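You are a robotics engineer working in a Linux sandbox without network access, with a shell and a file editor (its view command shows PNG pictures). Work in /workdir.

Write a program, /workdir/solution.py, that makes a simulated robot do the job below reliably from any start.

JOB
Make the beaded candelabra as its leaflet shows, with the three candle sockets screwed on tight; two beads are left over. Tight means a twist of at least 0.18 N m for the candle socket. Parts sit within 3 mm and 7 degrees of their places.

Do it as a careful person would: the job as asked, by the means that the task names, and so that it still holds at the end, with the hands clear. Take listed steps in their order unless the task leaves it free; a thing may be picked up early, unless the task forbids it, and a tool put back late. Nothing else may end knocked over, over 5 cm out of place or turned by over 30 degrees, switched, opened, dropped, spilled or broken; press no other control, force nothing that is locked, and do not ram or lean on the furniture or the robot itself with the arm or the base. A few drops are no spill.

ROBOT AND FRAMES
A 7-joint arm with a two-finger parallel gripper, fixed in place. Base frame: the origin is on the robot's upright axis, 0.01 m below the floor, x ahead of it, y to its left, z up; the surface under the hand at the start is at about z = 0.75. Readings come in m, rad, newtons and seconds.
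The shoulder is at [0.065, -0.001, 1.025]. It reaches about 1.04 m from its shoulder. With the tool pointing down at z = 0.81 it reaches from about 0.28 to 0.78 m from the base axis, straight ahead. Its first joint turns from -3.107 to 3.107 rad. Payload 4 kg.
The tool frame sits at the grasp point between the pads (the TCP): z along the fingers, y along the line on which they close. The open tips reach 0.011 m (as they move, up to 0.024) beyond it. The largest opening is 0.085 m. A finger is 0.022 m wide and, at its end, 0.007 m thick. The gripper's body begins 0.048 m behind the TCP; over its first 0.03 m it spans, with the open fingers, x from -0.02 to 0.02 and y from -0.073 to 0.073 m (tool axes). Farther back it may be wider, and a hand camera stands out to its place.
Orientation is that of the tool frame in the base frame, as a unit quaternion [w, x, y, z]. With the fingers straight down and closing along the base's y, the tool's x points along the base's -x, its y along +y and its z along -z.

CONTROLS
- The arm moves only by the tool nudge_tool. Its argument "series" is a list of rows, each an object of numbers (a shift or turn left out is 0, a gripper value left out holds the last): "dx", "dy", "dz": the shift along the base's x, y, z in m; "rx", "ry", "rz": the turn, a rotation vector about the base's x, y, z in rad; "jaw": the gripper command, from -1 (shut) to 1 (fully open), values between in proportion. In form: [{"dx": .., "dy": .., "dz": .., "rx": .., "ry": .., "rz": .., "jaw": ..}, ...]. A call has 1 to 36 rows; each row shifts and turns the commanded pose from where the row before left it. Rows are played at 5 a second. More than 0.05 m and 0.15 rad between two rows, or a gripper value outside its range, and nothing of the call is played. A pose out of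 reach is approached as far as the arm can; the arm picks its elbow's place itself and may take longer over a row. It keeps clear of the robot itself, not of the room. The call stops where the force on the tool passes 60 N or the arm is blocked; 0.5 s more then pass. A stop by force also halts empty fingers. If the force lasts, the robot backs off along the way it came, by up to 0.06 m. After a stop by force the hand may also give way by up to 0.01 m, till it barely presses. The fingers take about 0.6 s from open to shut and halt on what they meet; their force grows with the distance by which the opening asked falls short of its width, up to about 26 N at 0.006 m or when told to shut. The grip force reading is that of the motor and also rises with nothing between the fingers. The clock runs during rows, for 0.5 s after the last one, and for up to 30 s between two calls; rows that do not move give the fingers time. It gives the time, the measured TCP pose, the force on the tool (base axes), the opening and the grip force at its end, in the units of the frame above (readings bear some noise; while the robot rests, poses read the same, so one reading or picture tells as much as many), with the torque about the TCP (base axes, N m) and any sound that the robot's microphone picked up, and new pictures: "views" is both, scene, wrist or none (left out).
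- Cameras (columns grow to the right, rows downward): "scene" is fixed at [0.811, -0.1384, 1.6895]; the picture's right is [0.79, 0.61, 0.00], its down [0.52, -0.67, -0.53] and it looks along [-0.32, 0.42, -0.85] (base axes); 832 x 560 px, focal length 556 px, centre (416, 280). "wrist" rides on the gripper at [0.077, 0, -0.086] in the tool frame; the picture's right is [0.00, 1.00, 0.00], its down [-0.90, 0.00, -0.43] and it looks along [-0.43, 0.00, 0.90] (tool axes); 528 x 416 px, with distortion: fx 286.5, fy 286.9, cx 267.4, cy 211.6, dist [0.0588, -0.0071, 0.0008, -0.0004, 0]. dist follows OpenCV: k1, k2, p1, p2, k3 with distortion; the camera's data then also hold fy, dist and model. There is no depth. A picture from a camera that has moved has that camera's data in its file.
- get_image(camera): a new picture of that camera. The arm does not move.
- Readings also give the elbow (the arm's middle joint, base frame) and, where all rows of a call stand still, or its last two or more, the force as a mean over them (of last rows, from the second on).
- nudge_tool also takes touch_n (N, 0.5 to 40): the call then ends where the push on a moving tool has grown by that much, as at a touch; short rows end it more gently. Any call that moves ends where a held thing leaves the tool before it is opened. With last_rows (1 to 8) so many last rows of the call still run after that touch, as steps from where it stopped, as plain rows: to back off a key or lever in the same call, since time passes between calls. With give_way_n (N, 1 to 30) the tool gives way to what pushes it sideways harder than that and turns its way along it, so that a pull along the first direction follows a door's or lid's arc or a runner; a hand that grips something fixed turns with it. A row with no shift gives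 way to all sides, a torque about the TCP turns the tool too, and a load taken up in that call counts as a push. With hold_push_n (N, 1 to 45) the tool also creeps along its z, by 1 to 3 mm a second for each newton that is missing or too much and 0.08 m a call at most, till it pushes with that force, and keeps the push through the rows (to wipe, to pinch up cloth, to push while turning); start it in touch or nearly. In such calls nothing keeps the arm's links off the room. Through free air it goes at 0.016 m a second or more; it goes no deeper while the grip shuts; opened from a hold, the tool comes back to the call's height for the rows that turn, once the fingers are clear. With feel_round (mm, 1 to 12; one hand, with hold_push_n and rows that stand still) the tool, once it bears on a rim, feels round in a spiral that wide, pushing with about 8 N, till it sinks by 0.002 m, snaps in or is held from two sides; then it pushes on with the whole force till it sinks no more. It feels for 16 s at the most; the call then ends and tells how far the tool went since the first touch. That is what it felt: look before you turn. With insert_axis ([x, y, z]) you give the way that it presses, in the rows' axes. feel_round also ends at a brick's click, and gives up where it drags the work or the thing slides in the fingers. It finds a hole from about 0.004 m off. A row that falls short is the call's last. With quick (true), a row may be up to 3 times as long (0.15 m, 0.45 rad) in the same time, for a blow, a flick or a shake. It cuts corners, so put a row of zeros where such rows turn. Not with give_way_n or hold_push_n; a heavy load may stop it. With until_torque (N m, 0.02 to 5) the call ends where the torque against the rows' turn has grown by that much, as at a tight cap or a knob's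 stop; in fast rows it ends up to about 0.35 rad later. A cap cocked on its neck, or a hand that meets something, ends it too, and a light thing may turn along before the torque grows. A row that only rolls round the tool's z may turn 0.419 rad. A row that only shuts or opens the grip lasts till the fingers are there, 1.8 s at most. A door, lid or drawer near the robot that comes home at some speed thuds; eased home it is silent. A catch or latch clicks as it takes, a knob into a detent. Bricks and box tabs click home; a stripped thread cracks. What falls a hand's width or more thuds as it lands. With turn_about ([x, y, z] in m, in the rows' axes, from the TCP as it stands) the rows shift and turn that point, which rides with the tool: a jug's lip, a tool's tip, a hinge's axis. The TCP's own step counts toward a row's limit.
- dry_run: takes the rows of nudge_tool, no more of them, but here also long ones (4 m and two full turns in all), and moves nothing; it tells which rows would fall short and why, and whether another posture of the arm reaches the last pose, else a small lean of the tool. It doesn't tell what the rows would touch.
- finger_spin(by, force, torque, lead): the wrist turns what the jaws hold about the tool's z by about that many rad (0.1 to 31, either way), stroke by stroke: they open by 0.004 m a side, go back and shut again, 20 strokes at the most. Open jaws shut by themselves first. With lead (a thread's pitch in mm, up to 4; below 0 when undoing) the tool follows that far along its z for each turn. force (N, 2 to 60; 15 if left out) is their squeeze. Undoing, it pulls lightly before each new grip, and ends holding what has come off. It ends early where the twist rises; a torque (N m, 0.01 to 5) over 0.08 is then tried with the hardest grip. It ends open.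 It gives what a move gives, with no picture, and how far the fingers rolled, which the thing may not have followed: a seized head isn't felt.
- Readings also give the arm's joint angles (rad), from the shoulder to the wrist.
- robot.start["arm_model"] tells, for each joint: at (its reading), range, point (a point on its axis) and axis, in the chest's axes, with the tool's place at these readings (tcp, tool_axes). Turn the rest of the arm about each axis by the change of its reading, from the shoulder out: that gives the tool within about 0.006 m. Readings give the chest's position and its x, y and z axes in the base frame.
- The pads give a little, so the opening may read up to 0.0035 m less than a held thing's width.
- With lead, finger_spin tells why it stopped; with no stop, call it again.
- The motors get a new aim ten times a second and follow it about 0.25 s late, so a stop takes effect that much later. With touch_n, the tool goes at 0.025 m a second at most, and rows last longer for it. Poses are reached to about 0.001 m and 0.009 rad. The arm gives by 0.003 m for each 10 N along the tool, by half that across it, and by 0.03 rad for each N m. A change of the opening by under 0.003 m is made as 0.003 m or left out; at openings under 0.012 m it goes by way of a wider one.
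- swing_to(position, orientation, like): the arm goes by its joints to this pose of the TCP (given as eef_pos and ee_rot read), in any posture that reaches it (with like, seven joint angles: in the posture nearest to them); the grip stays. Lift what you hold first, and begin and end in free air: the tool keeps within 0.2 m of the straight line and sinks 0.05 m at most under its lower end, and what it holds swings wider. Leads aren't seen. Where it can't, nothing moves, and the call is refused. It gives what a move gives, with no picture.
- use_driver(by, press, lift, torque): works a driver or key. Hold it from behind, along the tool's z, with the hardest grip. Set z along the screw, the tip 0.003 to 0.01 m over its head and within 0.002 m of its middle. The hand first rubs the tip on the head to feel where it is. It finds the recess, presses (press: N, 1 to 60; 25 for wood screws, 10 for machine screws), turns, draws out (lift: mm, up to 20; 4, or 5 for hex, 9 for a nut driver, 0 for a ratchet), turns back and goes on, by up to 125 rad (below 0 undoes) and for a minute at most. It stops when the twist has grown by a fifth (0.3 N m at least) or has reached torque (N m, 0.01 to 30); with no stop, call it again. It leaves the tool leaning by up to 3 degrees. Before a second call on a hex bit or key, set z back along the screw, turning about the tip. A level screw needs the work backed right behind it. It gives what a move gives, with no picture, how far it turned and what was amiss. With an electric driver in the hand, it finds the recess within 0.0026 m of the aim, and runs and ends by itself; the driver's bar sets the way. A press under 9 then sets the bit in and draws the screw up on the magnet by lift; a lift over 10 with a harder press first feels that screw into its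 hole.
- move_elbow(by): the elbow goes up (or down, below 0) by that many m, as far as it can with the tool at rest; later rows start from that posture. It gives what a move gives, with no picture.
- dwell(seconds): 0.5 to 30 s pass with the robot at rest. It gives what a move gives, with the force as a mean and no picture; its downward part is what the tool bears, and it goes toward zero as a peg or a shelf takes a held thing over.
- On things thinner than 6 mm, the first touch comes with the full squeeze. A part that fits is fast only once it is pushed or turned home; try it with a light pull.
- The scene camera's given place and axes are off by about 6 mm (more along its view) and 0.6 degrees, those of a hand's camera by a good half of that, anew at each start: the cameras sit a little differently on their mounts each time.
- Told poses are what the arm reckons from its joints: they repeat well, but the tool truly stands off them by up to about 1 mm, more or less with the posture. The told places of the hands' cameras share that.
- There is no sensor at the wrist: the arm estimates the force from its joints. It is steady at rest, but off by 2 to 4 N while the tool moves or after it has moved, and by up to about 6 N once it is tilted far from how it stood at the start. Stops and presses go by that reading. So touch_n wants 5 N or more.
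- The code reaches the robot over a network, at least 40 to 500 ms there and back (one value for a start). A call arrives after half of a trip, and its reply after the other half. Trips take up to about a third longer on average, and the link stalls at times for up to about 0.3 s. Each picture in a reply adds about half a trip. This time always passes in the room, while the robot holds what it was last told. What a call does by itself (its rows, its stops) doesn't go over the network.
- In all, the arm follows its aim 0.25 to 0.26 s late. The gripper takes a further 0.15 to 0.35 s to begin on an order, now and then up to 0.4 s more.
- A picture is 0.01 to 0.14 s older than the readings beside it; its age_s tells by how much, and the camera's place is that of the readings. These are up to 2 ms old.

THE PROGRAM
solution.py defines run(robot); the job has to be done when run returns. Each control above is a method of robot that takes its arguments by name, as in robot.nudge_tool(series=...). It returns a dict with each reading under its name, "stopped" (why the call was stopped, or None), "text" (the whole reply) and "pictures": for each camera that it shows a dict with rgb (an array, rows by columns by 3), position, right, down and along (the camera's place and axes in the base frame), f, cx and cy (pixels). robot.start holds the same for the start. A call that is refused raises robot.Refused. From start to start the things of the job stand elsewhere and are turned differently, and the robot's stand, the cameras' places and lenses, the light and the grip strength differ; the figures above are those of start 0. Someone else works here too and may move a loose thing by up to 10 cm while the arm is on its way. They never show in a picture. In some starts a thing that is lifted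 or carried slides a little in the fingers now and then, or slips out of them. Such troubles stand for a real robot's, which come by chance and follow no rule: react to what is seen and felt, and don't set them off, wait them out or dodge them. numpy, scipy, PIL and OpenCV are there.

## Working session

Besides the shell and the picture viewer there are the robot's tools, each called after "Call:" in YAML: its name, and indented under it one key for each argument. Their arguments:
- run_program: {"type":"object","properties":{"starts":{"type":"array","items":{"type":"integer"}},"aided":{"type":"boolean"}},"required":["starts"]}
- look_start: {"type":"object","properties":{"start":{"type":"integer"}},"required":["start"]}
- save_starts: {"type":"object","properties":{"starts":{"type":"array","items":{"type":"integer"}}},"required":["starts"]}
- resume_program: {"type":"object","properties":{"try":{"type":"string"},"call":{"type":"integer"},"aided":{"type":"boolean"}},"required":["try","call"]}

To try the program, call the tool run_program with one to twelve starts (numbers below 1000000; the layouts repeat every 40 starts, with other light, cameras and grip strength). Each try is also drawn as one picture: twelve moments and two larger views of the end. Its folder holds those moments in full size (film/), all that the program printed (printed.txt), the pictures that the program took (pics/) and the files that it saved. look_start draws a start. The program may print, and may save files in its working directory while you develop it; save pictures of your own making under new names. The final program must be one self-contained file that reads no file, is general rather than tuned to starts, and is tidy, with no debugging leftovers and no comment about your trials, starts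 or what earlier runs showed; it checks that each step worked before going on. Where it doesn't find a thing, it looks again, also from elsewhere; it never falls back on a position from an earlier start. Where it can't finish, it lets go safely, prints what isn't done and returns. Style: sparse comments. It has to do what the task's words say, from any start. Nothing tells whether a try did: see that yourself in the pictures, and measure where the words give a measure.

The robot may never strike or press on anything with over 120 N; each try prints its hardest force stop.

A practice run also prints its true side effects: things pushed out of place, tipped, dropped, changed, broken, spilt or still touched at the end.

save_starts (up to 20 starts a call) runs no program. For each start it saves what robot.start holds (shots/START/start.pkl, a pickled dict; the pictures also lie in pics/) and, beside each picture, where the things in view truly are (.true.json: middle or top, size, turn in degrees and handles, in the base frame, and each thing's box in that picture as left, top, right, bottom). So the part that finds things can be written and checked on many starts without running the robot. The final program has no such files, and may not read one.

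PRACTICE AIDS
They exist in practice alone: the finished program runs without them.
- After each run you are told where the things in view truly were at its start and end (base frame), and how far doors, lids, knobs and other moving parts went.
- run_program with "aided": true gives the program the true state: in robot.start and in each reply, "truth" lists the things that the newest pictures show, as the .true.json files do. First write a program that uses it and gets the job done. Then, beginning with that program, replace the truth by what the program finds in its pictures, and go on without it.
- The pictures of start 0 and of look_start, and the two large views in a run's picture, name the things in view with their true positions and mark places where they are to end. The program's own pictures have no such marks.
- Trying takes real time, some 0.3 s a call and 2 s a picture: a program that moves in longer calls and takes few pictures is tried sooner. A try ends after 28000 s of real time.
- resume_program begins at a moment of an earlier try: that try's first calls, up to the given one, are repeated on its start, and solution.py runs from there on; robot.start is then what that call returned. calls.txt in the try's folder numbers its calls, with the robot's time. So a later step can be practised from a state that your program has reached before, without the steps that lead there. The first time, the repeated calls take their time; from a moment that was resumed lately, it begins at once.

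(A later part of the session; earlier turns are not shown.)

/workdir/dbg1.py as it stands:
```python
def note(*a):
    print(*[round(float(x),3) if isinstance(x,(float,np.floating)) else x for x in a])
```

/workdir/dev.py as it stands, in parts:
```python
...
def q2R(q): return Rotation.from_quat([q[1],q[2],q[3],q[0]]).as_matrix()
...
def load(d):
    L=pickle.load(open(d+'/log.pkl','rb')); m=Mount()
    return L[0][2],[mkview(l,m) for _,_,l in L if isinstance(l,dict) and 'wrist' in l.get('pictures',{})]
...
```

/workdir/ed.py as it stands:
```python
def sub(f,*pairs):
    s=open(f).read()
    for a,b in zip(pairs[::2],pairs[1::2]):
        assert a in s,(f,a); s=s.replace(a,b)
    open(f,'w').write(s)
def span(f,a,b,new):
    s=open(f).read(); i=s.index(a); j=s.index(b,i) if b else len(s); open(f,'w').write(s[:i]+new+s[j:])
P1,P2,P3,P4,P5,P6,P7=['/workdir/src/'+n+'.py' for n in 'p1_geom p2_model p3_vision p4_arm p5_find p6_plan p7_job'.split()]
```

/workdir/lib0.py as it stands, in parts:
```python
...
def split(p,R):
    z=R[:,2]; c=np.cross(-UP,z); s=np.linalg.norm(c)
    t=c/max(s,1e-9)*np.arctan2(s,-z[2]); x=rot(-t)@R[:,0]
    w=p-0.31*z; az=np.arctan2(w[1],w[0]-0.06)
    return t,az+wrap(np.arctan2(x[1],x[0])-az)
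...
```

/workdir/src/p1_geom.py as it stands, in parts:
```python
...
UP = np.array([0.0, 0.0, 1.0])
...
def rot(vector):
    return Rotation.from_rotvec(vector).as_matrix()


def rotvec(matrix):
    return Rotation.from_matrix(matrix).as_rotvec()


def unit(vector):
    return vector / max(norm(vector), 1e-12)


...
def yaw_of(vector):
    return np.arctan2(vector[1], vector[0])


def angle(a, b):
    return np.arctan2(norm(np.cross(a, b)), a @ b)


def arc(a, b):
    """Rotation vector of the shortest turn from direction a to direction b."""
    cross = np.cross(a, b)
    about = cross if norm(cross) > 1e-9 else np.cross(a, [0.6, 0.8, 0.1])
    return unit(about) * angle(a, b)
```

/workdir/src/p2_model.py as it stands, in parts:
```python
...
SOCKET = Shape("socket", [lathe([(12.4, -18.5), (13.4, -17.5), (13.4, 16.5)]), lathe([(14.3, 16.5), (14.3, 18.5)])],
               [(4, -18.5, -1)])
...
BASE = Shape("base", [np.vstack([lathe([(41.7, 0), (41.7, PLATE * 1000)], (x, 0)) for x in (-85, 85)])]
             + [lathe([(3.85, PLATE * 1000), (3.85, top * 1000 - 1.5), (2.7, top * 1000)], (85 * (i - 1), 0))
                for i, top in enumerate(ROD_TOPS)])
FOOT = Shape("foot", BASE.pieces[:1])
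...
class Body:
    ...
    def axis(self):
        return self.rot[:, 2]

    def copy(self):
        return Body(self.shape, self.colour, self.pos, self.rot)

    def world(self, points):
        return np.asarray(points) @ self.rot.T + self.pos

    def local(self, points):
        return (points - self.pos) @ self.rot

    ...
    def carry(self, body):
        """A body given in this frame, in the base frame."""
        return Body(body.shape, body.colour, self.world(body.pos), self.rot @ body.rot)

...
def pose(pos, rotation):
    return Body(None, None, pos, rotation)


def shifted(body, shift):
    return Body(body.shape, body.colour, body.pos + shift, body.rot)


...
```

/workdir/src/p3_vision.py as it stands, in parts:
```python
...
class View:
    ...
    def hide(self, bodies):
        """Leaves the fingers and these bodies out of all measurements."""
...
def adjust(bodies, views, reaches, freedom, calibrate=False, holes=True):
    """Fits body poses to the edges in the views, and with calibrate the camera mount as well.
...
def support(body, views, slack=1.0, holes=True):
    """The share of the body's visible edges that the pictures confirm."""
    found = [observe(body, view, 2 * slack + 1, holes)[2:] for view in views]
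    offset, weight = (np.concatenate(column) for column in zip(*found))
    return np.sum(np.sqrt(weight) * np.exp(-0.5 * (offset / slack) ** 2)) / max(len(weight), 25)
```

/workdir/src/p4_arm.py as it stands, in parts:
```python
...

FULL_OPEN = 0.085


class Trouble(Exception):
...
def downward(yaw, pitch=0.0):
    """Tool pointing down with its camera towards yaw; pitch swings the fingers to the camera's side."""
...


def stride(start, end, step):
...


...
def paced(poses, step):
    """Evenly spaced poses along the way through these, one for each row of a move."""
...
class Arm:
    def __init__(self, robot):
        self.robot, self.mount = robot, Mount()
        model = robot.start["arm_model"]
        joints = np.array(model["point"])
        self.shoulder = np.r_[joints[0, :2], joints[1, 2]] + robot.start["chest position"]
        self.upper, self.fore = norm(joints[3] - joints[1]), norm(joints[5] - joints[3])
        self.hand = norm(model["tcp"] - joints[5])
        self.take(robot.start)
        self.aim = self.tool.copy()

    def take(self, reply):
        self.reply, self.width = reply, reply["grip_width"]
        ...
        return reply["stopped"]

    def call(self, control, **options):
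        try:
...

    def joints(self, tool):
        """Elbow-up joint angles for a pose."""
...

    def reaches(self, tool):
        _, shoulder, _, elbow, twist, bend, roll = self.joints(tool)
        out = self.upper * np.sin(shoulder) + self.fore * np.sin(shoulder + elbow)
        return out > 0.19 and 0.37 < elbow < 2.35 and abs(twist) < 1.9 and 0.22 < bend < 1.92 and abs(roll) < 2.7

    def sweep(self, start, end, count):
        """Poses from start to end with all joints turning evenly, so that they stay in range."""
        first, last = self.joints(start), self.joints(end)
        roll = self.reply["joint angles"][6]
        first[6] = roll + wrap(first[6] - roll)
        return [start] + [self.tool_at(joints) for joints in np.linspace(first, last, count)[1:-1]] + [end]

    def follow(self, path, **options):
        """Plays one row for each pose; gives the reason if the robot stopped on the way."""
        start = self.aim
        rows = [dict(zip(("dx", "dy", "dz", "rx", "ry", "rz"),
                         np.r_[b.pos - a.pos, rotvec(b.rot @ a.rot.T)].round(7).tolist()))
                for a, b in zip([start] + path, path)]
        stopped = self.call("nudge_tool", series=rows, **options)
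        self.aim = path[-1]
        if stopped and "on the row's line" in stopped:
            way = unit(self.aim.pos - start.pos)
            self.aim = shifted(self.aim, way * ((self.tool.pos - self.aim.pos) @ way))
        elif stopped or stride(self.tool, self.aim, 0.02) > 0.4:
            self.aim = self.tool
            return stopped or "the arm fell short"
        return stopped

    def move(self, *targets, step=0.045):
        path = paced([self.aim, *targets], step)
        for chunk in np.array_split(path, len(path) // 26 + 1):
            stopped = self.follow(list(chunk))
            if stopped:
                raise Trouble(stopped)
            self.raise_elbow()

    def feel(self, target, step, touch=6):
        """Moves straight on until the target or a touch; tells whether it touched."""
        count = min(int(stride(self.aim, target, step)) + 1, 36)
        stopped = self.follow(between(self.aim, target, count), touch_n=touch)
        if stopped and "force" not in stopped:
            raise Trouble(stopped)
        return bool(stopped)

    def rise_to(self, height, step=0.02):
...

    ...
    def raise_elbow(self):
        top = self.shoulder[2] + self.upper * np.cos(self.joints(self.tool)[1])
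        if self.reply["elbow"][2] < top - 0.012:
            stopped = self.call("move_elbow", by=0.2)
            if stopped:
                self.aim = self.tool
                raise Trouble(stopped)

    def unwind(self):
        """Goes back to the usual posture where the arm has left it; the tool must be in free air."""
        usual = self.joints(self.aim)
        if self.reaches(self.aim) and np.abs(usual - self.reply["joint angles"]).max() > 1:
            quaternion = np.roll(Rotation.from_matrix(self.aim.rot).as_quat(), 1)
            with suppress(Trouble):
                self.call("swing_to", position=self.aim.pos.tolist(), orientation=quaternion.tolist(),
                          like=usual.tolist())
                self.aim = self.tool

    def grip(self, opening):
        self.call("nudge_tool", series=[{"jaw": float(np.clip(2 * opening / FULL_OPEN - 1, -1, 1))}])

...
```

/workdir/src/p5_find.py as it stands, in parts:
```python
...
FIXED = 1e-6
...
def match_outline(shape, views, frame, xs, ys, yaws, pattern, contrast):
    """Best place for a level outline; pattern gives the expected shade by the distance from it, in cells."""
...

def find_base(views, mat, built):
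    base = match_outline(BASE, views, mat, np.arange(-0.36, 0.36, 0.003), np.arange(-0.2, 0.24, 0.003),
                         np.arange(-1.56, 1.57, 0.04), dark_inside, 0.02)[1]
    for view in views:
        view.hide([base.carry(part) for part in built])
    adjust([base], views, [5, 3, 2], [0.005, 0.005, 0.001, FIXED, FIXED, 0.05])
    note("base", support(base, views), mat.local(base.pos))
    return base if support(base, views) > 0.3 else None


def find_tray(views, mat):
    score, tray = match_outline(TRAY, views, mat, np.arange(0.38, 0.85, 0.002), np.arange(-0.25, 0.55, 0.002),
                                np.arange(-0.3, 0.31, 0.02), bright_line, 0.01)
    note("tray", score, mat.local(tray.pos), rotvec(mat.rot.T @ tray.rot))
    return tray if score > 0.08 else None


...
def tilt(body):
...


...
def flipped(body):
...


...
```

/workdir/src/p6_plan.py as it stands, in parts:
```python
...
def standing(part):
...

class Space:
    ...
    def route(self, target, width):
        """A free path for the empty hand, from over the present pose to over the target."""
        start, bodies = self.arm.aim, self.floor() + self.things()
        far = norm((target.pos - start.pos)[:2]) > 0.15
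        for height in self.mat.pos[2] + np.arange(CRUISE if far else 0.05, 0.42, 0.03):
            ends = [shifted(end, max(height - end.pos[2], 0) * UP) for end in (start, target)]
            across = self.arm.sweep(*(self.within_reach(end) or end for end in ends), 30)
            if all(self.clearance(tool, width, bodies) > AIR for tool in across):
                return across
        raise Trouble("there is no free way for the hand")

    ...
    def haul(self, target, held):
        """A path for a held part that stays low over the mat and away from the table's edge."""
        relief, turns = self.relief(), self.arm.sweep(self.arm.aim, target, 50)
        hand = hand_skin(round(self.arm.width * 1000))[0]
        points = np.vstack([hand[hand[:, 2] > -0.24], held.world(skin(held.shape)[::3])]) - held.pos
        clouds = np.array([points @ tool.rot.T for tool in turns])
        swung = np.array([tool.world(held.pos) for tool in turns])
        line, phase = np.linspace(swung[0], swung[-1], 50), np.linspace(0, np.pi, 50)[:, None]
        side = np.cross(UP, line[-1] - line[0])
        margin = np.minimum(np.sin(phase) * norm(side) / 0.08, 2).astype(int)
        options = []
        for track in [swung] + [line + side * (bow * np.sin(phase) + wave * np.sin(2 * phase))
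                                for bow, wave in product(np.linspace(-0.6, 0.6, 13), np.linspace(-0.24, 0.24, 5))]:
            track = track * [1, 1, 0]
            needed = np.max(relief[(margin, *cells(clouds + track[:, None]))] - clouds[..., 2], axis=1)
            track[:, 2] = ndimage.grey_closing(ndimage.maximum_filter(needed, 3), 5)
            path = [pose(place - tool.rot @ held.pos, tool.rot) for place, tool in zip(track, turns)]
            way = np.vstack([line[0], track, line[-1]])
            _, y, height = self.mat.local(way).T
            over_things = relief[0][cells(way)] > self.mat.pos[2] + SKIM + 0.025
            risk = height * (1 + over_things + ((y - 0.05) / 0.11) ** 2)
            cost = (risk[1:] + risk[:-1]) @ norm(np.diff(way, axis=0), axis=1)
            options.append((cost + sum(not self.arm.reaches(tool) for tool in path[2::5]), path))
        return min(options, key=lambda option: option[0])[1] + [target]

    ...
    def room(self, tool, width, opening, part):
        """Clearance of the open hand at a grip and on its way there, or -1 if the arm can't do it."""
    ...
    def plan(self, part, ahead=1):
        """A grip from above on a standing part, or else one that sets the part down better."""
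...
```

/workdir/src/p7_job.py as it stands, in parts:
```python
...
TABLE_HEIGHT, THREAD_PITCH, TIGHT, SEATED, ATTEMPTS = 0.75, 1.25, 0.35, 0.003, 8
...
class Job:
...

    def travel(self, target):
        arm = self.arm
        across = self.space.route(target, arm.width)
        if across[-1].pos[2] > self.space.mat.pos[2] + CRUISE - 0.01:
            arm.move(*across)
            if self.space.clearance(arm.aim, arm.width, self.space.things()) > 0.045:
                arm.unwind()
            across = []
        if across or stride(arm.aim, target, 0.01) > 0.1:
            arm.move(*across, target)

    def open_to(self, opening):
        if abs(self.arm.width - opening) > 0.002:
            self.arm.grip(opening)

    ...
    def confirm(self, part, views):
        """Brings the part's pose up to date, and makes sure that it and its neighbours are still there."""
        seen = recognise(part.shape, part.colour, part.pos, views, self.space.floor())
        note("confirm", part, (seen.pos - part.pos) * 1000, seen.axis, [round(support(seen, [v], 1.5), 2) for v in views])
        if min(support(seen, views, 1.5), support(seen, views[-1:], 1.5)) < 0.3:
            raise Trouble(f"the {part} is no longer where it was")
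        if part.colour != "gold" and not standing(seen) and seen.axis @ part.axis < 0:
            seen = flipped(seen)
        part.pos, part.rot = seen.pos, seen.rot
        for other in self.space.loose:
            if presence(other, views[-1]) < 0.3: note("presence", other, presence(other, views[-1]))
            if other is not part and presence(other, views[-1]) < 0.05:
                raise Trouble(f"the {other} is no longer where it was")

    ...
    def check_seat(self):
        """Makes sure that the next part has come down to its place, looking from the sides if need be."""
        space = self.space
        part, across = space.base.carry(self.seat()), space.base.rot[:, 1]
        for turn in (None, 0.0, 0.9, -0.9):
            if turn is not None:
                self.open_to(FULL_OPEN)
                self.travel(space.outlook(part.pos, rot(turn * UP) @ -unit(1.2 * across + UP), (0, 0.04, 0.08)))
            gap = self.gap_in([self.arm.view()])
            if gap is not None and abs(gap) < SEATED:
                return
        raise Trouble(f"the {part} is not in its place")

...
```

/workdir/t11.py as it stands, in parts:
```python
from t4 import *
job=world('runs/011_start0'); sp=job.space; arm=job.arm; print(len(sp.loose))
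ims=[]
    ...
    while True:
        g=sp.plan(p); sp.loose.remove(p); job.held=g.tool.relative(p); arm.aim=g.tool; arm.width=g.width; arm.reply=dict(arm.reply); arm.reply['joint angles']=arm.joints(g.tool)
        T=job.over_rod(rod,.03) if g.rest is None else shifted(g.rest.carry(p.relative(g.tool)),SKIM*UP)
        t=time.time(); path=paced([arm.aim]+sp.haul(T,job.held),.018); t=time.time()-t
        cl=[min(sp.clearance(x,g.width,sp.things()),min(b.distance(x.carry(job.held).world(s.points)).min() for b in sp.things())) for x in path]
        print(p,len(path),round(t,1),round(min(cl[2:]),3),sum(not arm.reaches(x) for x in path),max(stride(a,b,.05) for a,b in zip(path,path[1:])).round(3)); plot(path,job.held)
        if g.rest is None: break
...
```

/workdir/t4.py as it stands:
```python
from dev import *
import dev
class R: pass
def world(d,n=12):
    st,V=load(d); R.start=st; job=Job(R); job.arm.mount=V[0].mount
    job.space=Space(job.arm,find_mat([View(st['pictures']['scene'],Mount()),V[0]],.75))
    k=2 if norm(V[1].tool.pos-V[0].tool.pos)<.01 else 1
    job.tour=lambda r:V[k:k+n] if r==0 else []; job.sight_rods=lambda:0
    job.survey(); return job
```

View /workdir/v/a.png

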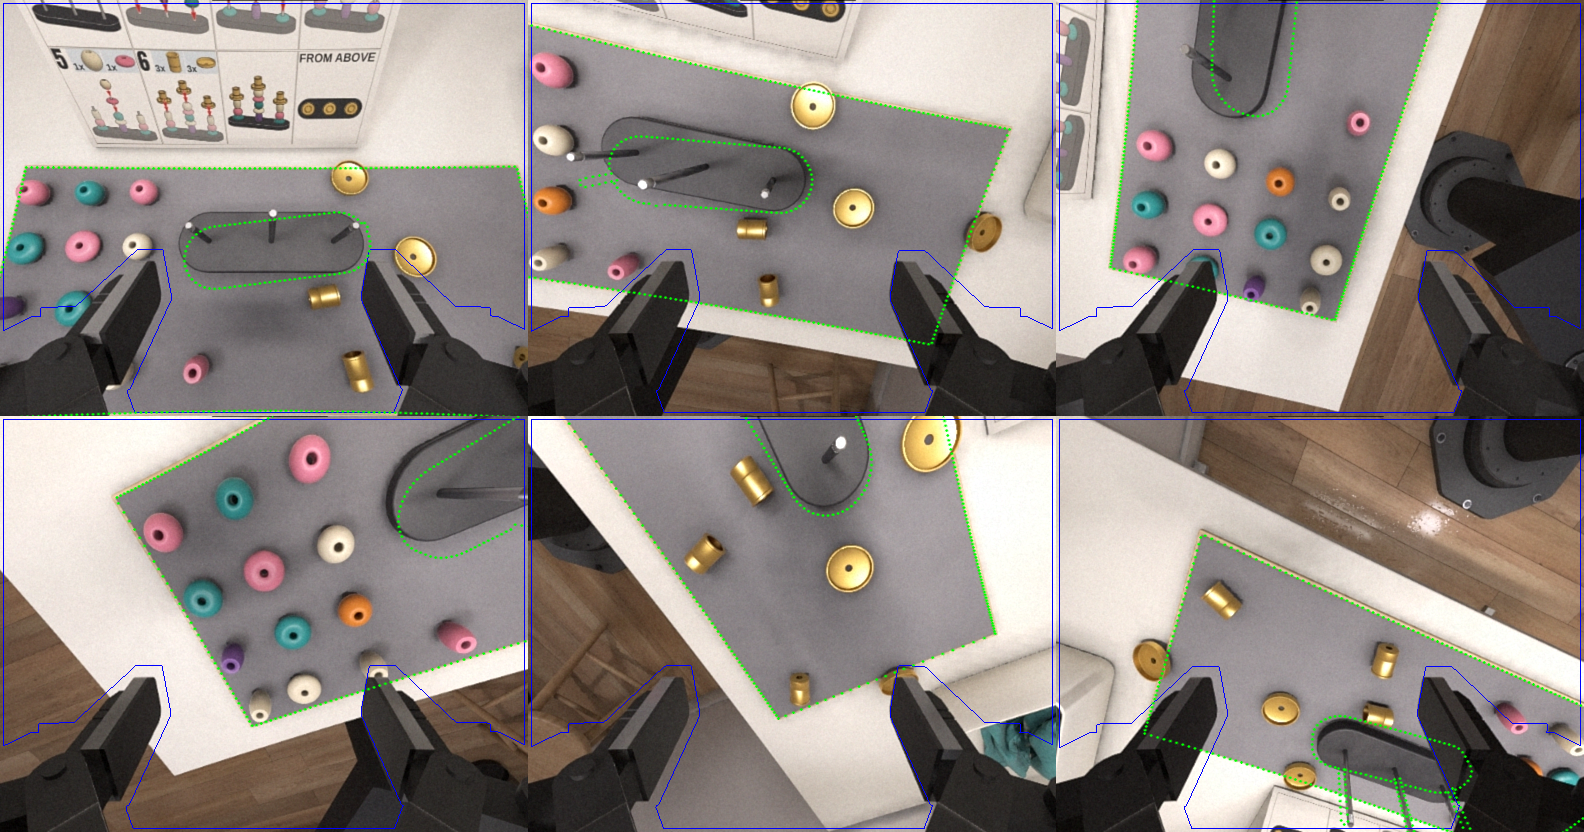

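```bash
cd /workdir && python - <<'E' | sed 's/  */ /g'
from t4 import *
L=pickle.load(open('runs/013_start14/log.pkl','rb'))
print([x for x in L[565][2]['text'].split('\n')][-3:])
T=lambda l:pose(l['eef_pos'],q2R(l['ee_rot']))
aim=T(L[565][2])
for i in range(566,588):
    n,k,l=L[i]
    for r in k.get('series',[]): aim=pose(aim.pos+[r.get(a,0) for a in ('dx','dy','dz')],rot([r.get(a,0) for a in ('rx','ry','rz')])@aim.rot)
    if len(k.get('series',[]))!=1: print(i,n[:5],((T(l).pos-aim.pos)*1000).round(1),(rotvec(T(l).rot@aim.rot.T)*1000).round(),end='; ')
E
echo; sed -n '116,124p;505,513p' runs/013_start29/printed.txt | cut -c1-170; for k in "in hand" rod presence gap sighted enter; do echo "-- $k"; grep -h "^$k" runs/013_start{16,29}/printed.txt | cut -d' ' -f2- | sed 's/  */ /g; s/\([0-9]\.[0-9][0-9]\)[0-9]/\1/g' | tr '\n' ';'; echo; done
```

```text
["joints allow a turn about the tool's z of: [5.236, -0.698]", 'chest position: [-0.0, 0.0, 1.0248]', 'chest axes: [[1.0, 0.0, 0.0], [0.0, 1.0, 0.0], [0.0, 0.0, 1.0]]']
566 nudge [-2.3 0. -7.6] [-0. -3. -9.]; 567 move_ [-2.4 0.1 -7.8] [ 2. -2. -10.]; 568 nudge [-2.8 0.2 -6.9] [-9. 1. -9.]; 571 nudge [-2.3 -0. -7.4] [-7. -2. -7.]; 573 nudge [-1.8 -0.3 -7.3] [-5. -9. -3.]; 574 move_ [-2.4 0.3 -7.7] [ -6. -10. -5.]; 576 nudge [-2.8 -0.6 -6.8] [ -6. 10. -11.]; 577 move_ [-2.9 -0.4 -7.1] [-5. 10. -8.]; 579 nudge [-2.4 0.2 -7.1] [-11. 7. -8.]; 581 nudge [-2.4 0.5 -7.3] [ 7. 7. -5.]; 583 nudge [-3. 0.7 -7.6] [-12. -5. 4.]; 584 nudge [-2.8 -0. -6.2] [ -8. -1. -10.]; 586 nudge [-2. 0.4 -7.2] [-8. -6. -4.]; 
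  #86 nudge 23  t=214.0 p=[0.3889, 0.5323, 0.8401] F=[-0.5, -1.6, -0.7] w=0.0544   real=3.3
  #87 nudge 1  t=215.4 p=[0.3888, 0.5323, 0.8402] F=[-0.4, -1.7, -0.8] w=0.0595   real=0.8
  #88 nudge 1 {'views': 'wrist'} t=216.6 p=[0.3888, 0.5323, 0.8401] F=[-0.4, -1.7, -0.8] w=0.0595   real=1.1
confirm teal saucer [-0.098 -0.177  0.362] [0. 0. 1.] [0.97, 0.91]
  #89 nudge 2  t=218.2 p=[0.3888, 0.532, 0.8199] F=[-1.1, -0.7, -0.5] w=0.0595   real=1.9
  #90 nudge 9 {'touch_n': 8} t=221.2 p=[0.3874, 0.533, 0.7789] F=[-0.3, -1.6, -0.9] w=0.0595   real=2.6
  #91 nudge 1  t=223.3 p=[0.3877, 0.533, 0.7784] F=[-0.3, -1.0, -0.9] w=0.0   real=1.2
  #92 nudge 1  t=225.1 p=[0.3877, 0.5329, 0.7784] F=[-0.3, -1.0, -0.9] w=0.06   real=1.1
Trying again: the fingers did not close on the teal saucer
  #372 nudge 1  t=1026.5 p=[0.638, 0.0696, 0.7933] F=[-0.4, -2.9, -1.0] w=0.0708   real=5.8
  #373 nudge 4  t=1028.3 p=[0.6544, 0.0575, 0.8501] F=[-0.6, -2.7, -0.7] w=0.0708   real=1.0
plan gold drip pan [ 0.16  -0.08   0.006] [ 0.  0. -1.] 0.071 None
  #374 nudge 16  t=1032.7 p=[0.6282, 0.0731, 0.8343] F=[0.4, -2.3, 0.6] w=0.0708   real=2.2
  #375 nudge 1 {'views': 'wrist'} t=1033.8 p=[0.6283, 0.0728, 0.8341] F=[0.2, -2.8, 0.0] w=0.0708   real=0.9
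  #376 nudge 23  t=1039.7 p=[0.6282, 0.0729, 0.8343] F=[-0.6, -2.0, 0.4] w=0.0708   real=3.1
  #377 nudge 1 {'views': 'wrist'} t=1040.8 p=[0.628, 0.0728, 0.8343] F=[-0.5, -1.9, 0.4] w=0.0708   real=1.0
confirm gold drip pan [-14.503   0.576  -1.152] [ 0.518 -0.178  0.837] [0.25, 0.31]
Trying again: the gold drip pan is no longer where it was
-- in hand
hand [0.07 0.01 0.04 ] 0.01 0.63;hand [ 0.25 -0.00 0.19] 0.00 0.83;hand [0.31 0.07 0.22] 0.00 0.91;hand [0.05 0.02 0.04] 0.02 0.88;hand [ 0.12 -0.01 0.09] 0.00 0.88;hand [-0.21 0.00 -0.15 ] 0.01 0.86;hand [-0.03 -0.04 -0.01] 0.00 0.68;hand [-0.1 0.07 -0.08] 0.01 0.79;hand [0.24 0.06 0.17] 0.01 0.75;hand [-0.26 0.02 -0.18] 0.02 0.90;hand [0.12 0.00 0.08] 0.00 0.83;hand [0.13 0.01 0.08] 0.01 0.72;hand [-0.2 0.01 -0.14] 0.01 0.65;hand [-0.07 -0.01 -0.05] 0.01 0.90;hand [-0.06 0.01 -0.05] 0.02 0.65;hand [0.26 0.01 0.17] 0.01 0.67;hand [0.06 0.03 0.04 ] 0.04 0.65;hand [-0.13 -0.00 -0.10] 0.01 0.56;hand [0.08 0.05 0.06] 0.00 0.91;hand [0.08 0.09 0.05] 0.01 0.91;hand [ 0.39 -0.06 0.29] 0.03 0.92;hand [-0.19 -0.00 -0.19] 0.01 0.82;hand [-0.11 -0.02 -0.08] 0.01 0.88;hand [-0.23 0.10 -0.18] 0.02 0.81;hand [-0.15 0.06 -0.11] 0.01 0.76;hand [-0.17 0.04 -0.13] 0.01 0.79;hand [ 0.01 -0.00 0.00] 0.02 0.89;hand [-0.07 0.04 -0.05] 0.01 0.80;hand [0.30 0.01 0.20] 0.03 0.88;hand [-0.18 -0.02 -0.14] 0.03 0.67;hand [ 0.06 -0.00 0.03] 0.02 0.88;hand [0.08 0.01 0.05] 0.03 0.63;hand [-0.02 0.00 -0.02] 0.01 0.87;hand [ 0.00 0.01 -0.00] 0.05 0.58;
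-- rod
[ 0.25 0.33 -0. ] 0.87;[ 0.21 0.07 -0. ] 0.77;[ 0.26 -0.16 -0. ] 0.76;[ 0.09 0.08 -0. ] 0.87;[ 0.33 0.11 -0. ] 0.79;[-0.4 -0.16 -0. ] 0.74;[ 0.12 0.20 -0. ] 0.88;[ 0.47 -0.21 -0. ] 0.78;[-0.17 -0.02 -0. ] 0.75;[-0.05 0.19 0. ] 0.89;[ 0.16 0.14 -0. ] 0.89;[ 0.31 -0.21 -0. ] 0.73;[ 0.28 -0.30 -0. ] 0.79;[-0.45 -0.10 -0. ] 0.74;[-0.58 -0.28 -0. ] 0.81;[ 0.24 0.18 -0. ] 0.85;[ 0.21 0.03 -0. ] 0.89;[-0.00 -0.20 0. ] 0.87;[0.12 0.02 0. ] 0.78;[-0.11 -0.43 -0. ] 0.71;[ 0.09 -0.23 0. ] 0.89;[ 0.20 -0.11 0. ] 0.76;[-0.24 -0.14 -0. ] 0.73;[ 0.04 -0.59 0. ] 0.89;[-0.13 -0.29 0. ] 0.79;[-0.26 -0.31 -0. ] 0.76;[ 0.00 -0.40 0. ] 0.92;[ 0.15 -0.46 0. ] 0.92;[-0.13 -0.18 -0. ] 0.75;[-0.27 0.09 -0. ] 0.70;[-0.61 -0.14 -0. ] 0.70;[-0.65 -0.63 -0. ] 0.74;[-0.23 -0.38 0. ] 0.90;[ 0.14 -0.40 0. ] 0.92;
-- presence

-- gap
purple barrel 0.0 [0. 0. 0.];purple barrel 0.81 [ 0.03 0. -0.70];teal saucer 0.93 [-0.00 -0.02 -1.16];teal saucer 0.94 [-0.00 -0.01 -2.31];cream saucer 0.95 [ 0.00 0.02 -0.3 ];pink ball 0.95 [0.10 0.01 0.06];pink ball 0.97 [ 0.01 -0.01 0.9 ];teal ball 0.88 [ 0.01 -0.02 0.41];cream barrel 0.88 [-0.02 0.04 -0.78];cream barrel 0.86 [ 0.03 -0.11 -0.74];pink saucer 0.92 [-0.01 0.02 0.69 ];cream ball 0.98 [-0.05 0.03 0.30];gold drip pan 0.90 [-0.04 -0.00 -0.46];gold socket 0.47 [-0.01 -0.01 -0.05];gold socket 0.91 [ 0.01 -0.00 0.19];gold drip pan 0.83 [-0.02 0.10 0.36];gold socket 0.43 [ 0.00 -0.00 0.45];gold socket 0.95 [ 0.03 -0.03 -0.37];gold drip pan 0.79 [ 0.05 -0.01 -0.40];gold socket 0.08 [-0. 0.00 0.47];gold socket 0.79 [ 0.02 -0.01 0.26];purple barrel 0.0 [0. 0. 0.];purple barrel 0.81 [ 0.00 -0.03 -2.20];teal saucer 0.92 [-0.01 -0.06 -1.45];teal saucer 0.00 [-0. -0. 94.49];teal saucer 0.85 [ 0.00 -0.07 0.20];cream saucer 0.9 [ 0.03 -0.09 0.67];pink ball 0.98 [ 0.04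 -0.08 0.88 ];pink ball 0.92 [ 0.02 -0.00 -1.01];teal ball 0.92 [-0.02 -0.01 -1.99];cream barrel 0.87 [ 0.05 -0.03 0.16 ];cream barrel 0.87 [ 0.04 -0.02 0.76];pink saucer 0.92 [-0.00 0.08 1.07];cream ball 0.93 [0.01 0.09 0.72];gold drip pan 0.95 [ 0.02 -0.06 -0.40];gold socket 0.55 [ 0.00 -0.01 0.37];gold drip pan 0.04 [ 0.00 0.00 17.73];gold drip pan 0.88 [0.01 0.12 0.29];gold socket 0.47 [ 0.01 -0.00 1.37];gold socket 0.83 [-0.00 0.00 0.96];gold drip pan 0.87 [-0.02 0.10 0.32];gold socket 0.51 [ 0.01 -0.01 0.72];gold socket 0.83 [ 0.02 -0.01 0.95];
-- sighted
[-0.33 0.10 0.15] [0.92, 0.91, 0.91, 0.82, 0.89, 0.89];[-0.06 -0.06 -0.48] [0.74, 0.81, 0.79, 0.9, 0.9, 0.88];[-2.97 3.18 -0.74] [0.71, 0.84, 0.84, 0.88, 0.84, 0.88];[-0.32 0.23 -1.22] [0.74, 0.88, 0.84, 0.99, 0.98, 0.94];
-- enter
(0, 0) False [-0.15 -0.59 -2.55] 9.54;(0, 0) False [ 0.21 -0.30 -3.07] 8.22;(0, 0) False [-0.15 0.13 -3.40] 8.99;(0, 0) False [ 0.43 -0.35 -3.35] 8.04;(0, 0) False [ 0.46 0.18 -3.76] 9.33;(0, 0) False [-0.48 0.01 -3.34] 9.16;(0, 0) False [ 0.2 0.26 -2.66] 9.53;(0, 0) False [-0.15 -0.01 -3.01] 9.08;(0, 0) False [ 0.45 0.02 -3.53 ] 8.37;(0, 0) False [-0.39 -0.64 -3.71] 8.28;(0, 0) False [ 0.08 -0.71 -3.08] 8.41;(0, 0) False [-0.01 -1.00 -3.66 ] 8.63;(0, 0) False [-0.15 -0.5 -2.33] 6.86;(0, 0) False [-0.09 -0.29 -1.95] 9.34;(0, 0) False [-0.57 -0.31 -2.6 ] 6.59;(0, 0) False [-0.32 0.17 -2.38] 8.41;(0, 0) False [ 0.27 0.31 -3.26] 6.43;(0, 0) False [-0.77 -0.06 -3.66] 8.73;(0, 0) False [ 0.32 0.46 -2.62] 8.77;(0, 0) False [ 0.08 -0.05 -3.24] 8.75;(0, 0) False [ 0.10 0.35 -3.57] 8.32;(0, 0) False [ 0.07 0.10 -2.82] 9.17;(0, 0) False [ 0.07 -0.04 -3.93] 9.06;(0, 0) False [ 0.27 -0.06 -2.63] 9.16;(0, 0) False [-0.00 -0.56 -3.13] 9.46;(0, 0) False [-0.06 -0.26 -3.15] 9.04;(0, 0) False [-0.19 -0.71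 -3.65 ] 8.55;(0, 0) False [ 0.14 -0.67 -2.99] 8.70;(0, 0) False [-0.58 -0.29 -3.5 ] 8.80;(0, 0) False [ 0.12 0.65 -3.12 ] 6.27;(0, 0) False [-0.33 0.52 -2.57] 9.02;(0, 0) False [-0.51 -0.34 -3.18] 6.11;(0, 0) False [-0.30 -0.74 -2.67] 9.32;(0, 0) False [ 0.79 0.71 -2.18] 6.91;
```

```bash
cd /workdir && python t12.py runs/013_start0 'range(350,358)' | sed "s/  */ /g; s/out of reach, approached as far as the arm can//"; cat > t14.py <<'E'
from t4 import *
rows=[]
for d in glob.glob(sys.argv[1]):
    L=pickle.load(open(d+'/log.pkl','rb')); R.start=L[0][2]; arm=Arm(R)
    for n,k,l in L[8:]:
        if isinstance(l,dict) and len(k.get('series',[]))>1:
            arm.take(l); m=arm.joints(arm.tool); rows.append((abs(m[4]),m[5],arm.shoulder[2]+arm.upper*np.cos(m[1])-l['elbow'][2],l['elbow'][2],len(k['series']),l['joint angles'][0],abs(l['joint angles'][6])))
A=np.array(rows)
for a in np.arange(0,2,.2):
    s=A[(A[:,0]>=a)&(A[:,0]<a+.2)]
    if len(s): print(round(a,1),len(s),'deficit',np.percentile(s[:,2],[50,90,100]).round(3),'min elbow',s[:,3].min().round(2),'min bend',s[:,1].min().round(2))
print(np.sort(A[:,5])[-12:],np.sort(A[:,6])[-8:])
E
python t14.py 'runs/013_start[0-25]*'
```

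```text
350 nudge 1 [0. 0. 0. 0. 0. 0.] [0.722 0.129 0.845] [ 0.2 0.15 -0.97] q [ 0.29 0.9 0.33 1.16 -0.48 0.93 -2.34] m [ 0.14 0.89 0. 1.15 -0.15 0.88 -2.54] {}
351 nudge 1 [0 0 0 0 0 0] [0.722 0.129 0.845] [ 0.2 0.15 -0.97] q [ 0.29 0.9 0.33 1.16 -0.48 0.93 -2.34] m [ 0.14 0.89 0. 1.15 -0.15 0.88 -2.54] {}
352 nudge 7 [-0.03 -0.03 -0.02 0.39 -0.38 -0.07] [0.692 0.102 0.827] [ 0.57 0.43 -0.7 ] q [-0.58 1.01 -0.83 1.8 -0.89 -0.1 -1.32] m [-0.07 0.8 0. 1.83 -1.83 0.51 -0.72] {}
353 move_ 0 [0.692 0.103 0.828] [ 0.57 0.44 -0.7 ] q [-0.53 0.97 -0.74 1.81 -0.05 -0.06 -2.21] m [-0.07 0.8 0. 1.82 -1.82 0.51 -0.73] {'': 'row 1'}
354 nudge 1 [0. 0. 0. 0. 0. 0.] [0.692 0.101 0.828] [ 0.57 0.44 -0.7 ] q [-0.54 0.97 -0.74 1.81 -0.05 -0.06 -2.2 ] m [-0.07 0.8 0. 1.83 -1.82 0.51 -0.73] {}
355 nudge 2 [ 0.01 0.01 -0.01 0. 0. 0. ] [0.703 0.11 0.813] [ 0.57 0.44 -0.7 ] q [-0.5 1. -0.72 1.77 -0.05 -0.07 -2.2 ] m [-0.05 0.85 0. 1.79 -1.86 0.51 -0.71] {}
356 move_ 0 [0.703 0.11 0.814] [ 0.57 0.44 -0.7 ] q [-0.48 0.99 -0.7 1.77 0.26 -0.07 -2.53] m [-0.05 0.84 0. 1.79 -1.86 0.51 -0.71] {'': 'row 1'}
357 nudge 8 [ 0.02 0.02 -0.03 0. -0. 0. ] [0.725 0.128 0.786] [ 0.57 0.44 -0.7 ] q [-0.41 1.06 -0.66 1.69 0.25 -0.08 -2.52] m [-0.01 0.93 0. 1.71 -1.9 0.49 -0.7 ] {}
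0.0 917 deficit [0.003 0.011 0.069] min elbow 1.12 min bend 0.07
0.2 70 deficit [0.002 0.014 0.041] min elbow 1.15 min bend 0.02
0.4 53 deficit [0.006 0.016 0.024] min elbow 1.03 min bend 0.22
0.6 74 deficit [0.005 0.034 0.081] min elbow 1.12 min bend 0.52
0.8 7 deficit [0.007 0.027 0.044] min elbow 1.15 min bend 0.54
1.0 8 deficit [0.015 0.083 0.198] min elbow 1.0 min bend 0.39
1.2 9 deficit [0.01  0.018 0.033] min elbow 1.26 min bend 0.32
1.4 7 deficit [0.01  0.014 0.015] min elbow 1.24 min bend 0.34
1.6 2 deficit [0.053 0.091 0.101] min elbow 1.19 min bend 0.86
1.8 7 deficit [0.001 0.056 0.065] min elbow 1.23 min bend 0.07
[1.733 1.747 1.766 1.77  1.887 1.897 1.899 1.984 1.984 1.984 1.988 1.995] [2.491 2.498 2.503 2.517 2.517 2.539 2.733 2.808]
```

```bash
cd /workdir && python - <<'E'
from ed import *
sub(P4,'FULL_OPEN = 0.085\n','FULL_OPEN = 0.085\nSHORT = "the arm fell short"\n','self.aim = self.tool.copy()\n\n    def take','self.aim, self.adrift = self.tool, False\n\n    def take')
span(P4,'    def reaches(','    def sweep(','''    def strain(self, tool):
        """How far a pose lies beyond the arm's easy range, about in rad."""
        _, shoulder, _, elbow, twist, bend, roll = self.joints(tool)
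        out = self.upper * np.sin(shoulder) + self.fore * np.sin(shoulder + elbow)
        return max(0, 3 * (0.19 - out), 0.37 - elbow, elbow - 2.35, abs(twist) - 1.35, 0.3 - bend, bend - 1.92,
                   abs(roll) - 2.7)

    def reaches(self, tool):
        return self.strain(tool) == 0

''')
span(P4,'''        self.aim = path[-1]
''','    def feel(','''        self.aim = path[-1]
        short = not stopped and ("out of reach" in self.reply["text"] or stride(self.tool, self.aim, 0.02) > 0.5)
        if stopped and "on the row's line" in stopped:
            way = unit(self.aim.pos - start.pos)
            self.aim = shifted(self.aim, way * ((self.tool.pos - self.aim.pos) @ way))
        elif stopped or short or self.adrift:
            self.aim = self.tool
        self.adrift = short
        return SHORT if short else stopped

    def move(self, *targets, step=0.045):
        """Goes through the targets in stretches, between which the elbow is kept from drifting aside."""
        path, setbacks = list(targets), 0
        while self.aim is not targets[-1]:
            path = paced([self.aim, *(path or targets[-1:])], step)
            turned = np.abs([self.joints(tool) for tool in path[:34]] - self.joints(self.aim))[:, :6].max(1)
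            stretch = path[:np.searchsorted(np.maximum.accumulate(turned), 0.6) + 2]
            stopped = self.follow(stretch)
            setbacks += stopped is SHORT
            if stopped and (stopped is not SHORT or setbacks > 3):
                raise Trouble(stopped)
            path = path[np.argmin([stride(self.aim, tool, step) for tool in stretch]) + 1:]
            self.raise_elbow()

''')
span(P4,'    def unwind(','    def grip(','''    def unwind(self, height):
        """Goes back to the usual posture, at this height, where the arm has left it."""
        if np.abs(self.joints(self.aim) - self.reply["joint angles"])[:6].max() > 1.2:
            with suppress(Trouble):
                self.rise_to(height)
                tool = pose(self.aim.pos, downward(yaw_of(self.aim.pos - self.shoulder)))
                self.call("swing_to", position=tool.pos.tolist(), like=self.joints(tool).tolist(),
                          orientation=np.roll(Rotation.from_matrix(tool.rot).as_quat(), 1).tolist())
                self.aim = self.tool

''')
sub(P4,'top - 0.012','top - 0.009')
span(P7,'    def travel(','    def open_to(','''    def travel(self, target):
        self.arm.unwind(self.space.mat.pos[2] + 0.33)
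        self.arm.move(*self.space.route(target, self.arm.width), target)

''')
sub(P6,'''                return across
''','''                return across
''','''cost + sum(not self.arm.reaches(tool) for tool in path[2::5])''','''cost + 2 * sum(self.arm.strain(tool) ** 2 for tool in path[2::5])''')
sub(P7,'''        if part.colour != "gold" and not standing(seen) and seen.axis @ part.axis < 0:
            seen = flipped(seen)
        part.pos, part.rot = seen.pos, seen.rot
''','''        if part.colour != "gold" and not standing(seen) and seen.axis @ part.axis < 0:
            seen = flipped(seen)
        part.pos, part.rot = seen.pos, rot(arc(part.axis, seen.axis)) @ part.rot
''','for turn in (None, 0.0, 0.9, -0.9):','for turn in (None, 0.0, 0.9, -0.9)[part.shape is SOCKET:]:','abs(gap) < SEATED','-2 * SEATED < gap < SEATED')
span(P5,'def find_base(','def find_tray(','''def find_base(views, mat, built):
    guess = match_outline(BASE, views, mat, np.arange(-0.36, 0.36, 0.003), np.arange(-0.2, 0.24, 0.003),
                          np.arange(-1.56, 1.57, 0.04), dark_inside, 0.02)[1]
    for view in views:
        view.hide([guess.carry(part) for part in built])
    trials = [guess.carry(Body(FOOT, "dark", [0, y, 0], rot(yaw * UP)))
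              for y, yaw in product((-0.012, 0, 0.012), (-0.14, 0, 0.14))]
    for foot in trials:
        adjust([foot], views, [12, 8, 5, 3, 2], [0.01, 0.01, 0.0003, FIXED, FIXED, 0.1])
    foot = max(trials, key=lambda trial: support(trial, views))
    note("base", np.array([support(t, views) for t in trials]).round(2), mat.local(foot.pos))
    return Body(BASE, "dark", foot.pos, foot.rot) if support(foot, views) > 0.35 else None


''')
sub('t11.py',"job=world('runs/011_start0')","dev.note=lambda *a:a[0]=='base' and print(*a)\njob=world(sys.argv[1])",
"print(p,len(path),round(t,1),round(min(cl[2:]),3),sum(not arm.reaches(x) for x in path),max(stride(a,b,.05) for a,b in zip(path,path[1:])).round(3))","st=max(arm.strain(x) for x in path); (st>0 or min(cl[2:])<.008 or g.rest) and print('  ',p,sp.mat.local(p.pos).round(2)[:2],round(tilt(p),1),'lean',round(angle(g.tool.axis,-UP),2),'room',round(sp.room(g.tool,g.width,g.opening,p),3),'cl',round(min(cl[2:]),3),'strain',round(st,2),'h',round(max(x.world(job.held.pos)[2] for x in path)-sp.mat.pos[2],2))",
"g=sp.plan(p); sp.loose.remove(p);","g=sp.plan(p); sp.loose.remove(p)\n        if g is None: print('NO PLAN',p,sp.mat.local(p.pos),p.axis@sp.mat.rot); break\n       ")
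E
(python t11.py runs/013_start5 > /tmp/a; python t11.py runs/013_start14 >> /tmp/a) & (python t11.py runs/013_start29 >/tmp/b; python t11.py runs/013_start0 >>/tmp/b); wait; cat /tmp/a /tmp/b | sed 's/  */ /g'
```

```text
base [0.11 0.27 0.27 0.85 0.85 0.34 0.85 0.85 0.85] [0.0001 0.0449 0.0007]
19
 pink ball [-0.33 0.12] 0.0 lean 0.16 room 0.022 cl 0.022 strain 0 h 0.03
 pink ball [-0.3 -0.04] 0.0 lean 0.0 room 0.045 cl 0.006 strain 0 h 0.17
 cream barrel [-0.33 -0.12] 0.0 lean 0.0 room 0.05 cl 0.014 strain 0.06 h 0.17
 gold socket [ 0.11 -0.11] 1.6 lean 0.48 room 0.013 cl 0.027 strain 0 h 0.04
 gold socket [ 0.1 -0.12] 1.6 lean 0.8 room 0.05 cl 0.05 strain 0 h 0.04
 gold drip pan [0.12 0.14] 0.0 lean 0.32 room 0.014 cl 0.006 strain 0 h 0.05
 gold socket [ 0.07 -0.03] 1.6 lean 0.31 room 0.002 cl 0.006 strain 0 h 0.08
 gold socket [ 0.14 -0.08] 1.6 lean 0.8 room 0.036 cl 0.045 strain 0 h 0.04
 gold drip pan [0.38 0.02] 0.4 lean 0.34 room 0.044 cl 0.05 strain 0 h 0.04
 gold drip pan [ 0.18 -0.1 ] 1.2 lean 0.64 room 0.018 cl 0.05 strain 0 h 0.04
 gold drip pan [ 0.18 -0.1 ] 1.2 lean 0.96 room 0.039 cl 0.049 strain 0 h 0.04
 gold socket [ 0.32 -0.1 ] 1.6 lean 0.16 room 0.05 cl 0.05 strain 0 h 0.03
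 gold socket [ 0.18 -0.1 ] 1.6 lean 0.8 room 0.05 cl 0.05 strain 0 h 0.04
base [0.79 0.79 0.79 0.79 0.79 0.79 0.79 0.79 0.79] [0.0004 0.045 0.0007]
19
 gold socket [ 0.01 -0.11] 1.6 lean 0.8 room 0.016 cl 0.004 strain 0 h 0.04
 gold drip pan [ 0.38 -0.08] 0.4 lean 0.16 room 0.05 cl 0.05 strain 0 h 0.03
 gold socket [ 0.07 -0.04] 1.6 lean 0.26 room 0.008 cl 0.013 strain 0 h 0.03
 gold socket [ 0.2 -0.04] 1.6 lean 0.8 room 0.05 cl 0.05 strain 0 h 0.04
 gold socket [ 0.2 -0.04] 0.0 lean 0.0 room 0.05 cl 0.008 strain 0 h 0.17
 gold drip pan [0.3 0.13] 0.0 lean 0.16 room 0.05 cl 0.047 strain 0 h 0.02
 gold drip pan [ 0.22 -0.02] 0.0 lean 0.0 room 0.05 cl 0.008 strain 0 h 0.21
 gold socket [0.4 0.06] 1.5 lean 0.16 room 0.002 cl 0.002 strain 0.05 h 0.1
 gold socket [ 0.24 -0.04] 1.6 lean 0.8 room 0.05 cl 0.05 strain 0 h 0.04
base [0.84 0.84 0.84 0.84 0.84 0.84 0.84 0.84 0.84] [0.0001 0.045 0.0007]
19
 gold drip pan [ 0.07 -0.12] 0.2 lean 0.16 room 0.032 cl 0.034 strain 0 h 0.02
 gold socket [ 0.15 -0.08] 1.6 lean 0.64 room 0.01 cl 0.011 strain 0 h 0.04
 gold socket [ 0.16 -0.08] 0.0 lean 0.0 room 0.031 cl 0.007 strain 0 h 0.17
 gold drip pan [0.27 0.17] 0.5 lean 0.49 room 0.031 cl 0.021 strain 0 h 0.06
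base [0.85 0.85 0.85 0.85 0.85 0.85 0.85 0.85 0.85] [0.0001 0.045 0.0006]
19
 teal saucer [-0.33 0.04] 0.0 lean 0.0 room 0.017 cl 0.014 strain 0.07 h 0.16
 pink ball [-0.18 0.12] 0.0 lean 0.0 room 0.017 cl 0.008 strain 0 h 0.17
 gold drip pan [ 0.21 -0.08] 0.2 lean 0.16 room 0.039 cl 0.047 strain 0 h 0.02
 gold drip pan [ 0.18 -0.08] 0.0 lean 0.0 room 0.036 cl 0.008 strain 0 h 0.16
 gold socket [ 0.08 -0.09] 1.6 lean 0.16 room 0.047 cl 0.05 strain 0 h 0.03
 gold socket [ 0.08 -0.1 ] 1.6 lean 0.8 room 0.023 cl 0.005 strain 0 h 0.05
 gold socket [ 0.28 -0.01] 1.5 lean 0.64 room 0.05 cl 0.05 strain 0 h 0.04
 gold drip pan [0.06 0.14] 0.0 lean 0.16 room 0.004 cl 0.006 strain 0.13 h 0.14
 gold socket [0.29 0.15] 1.5 lean 0.41 room 0.05 cl 0.036 strain 0 h 0.03
 gold socket [ 0.18 -0.08] 1.6 lean 0.64 room 0.05 cl 0.05 strain 0 h 0.04Traceback (most recent call last):
  File "/workdir/t11.py", line 22, in <module>
    st=max(arm.strain(x) for x in path); (st>0 or min(cl[2:])<.008 or g.rest) and print('  ',p,sp.mat.local(p.pos).round(2)[:2],round(tilt(p),1),'lean',round(angle(g.tool.axis,-UP),2),'room',round(sp.room(g.tool,g.width,g.opening,p),3),'cl',round(min(cl[2:]),3),'strain',round(st,2),'h',round(max(x.world(job.held.pos)[2] for x in path)-sp.mat.pos[2],2)); plot(path,job.held)
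                                                  ~~~^^^^^^^^
ValueError: min() iterable argument is empty
```

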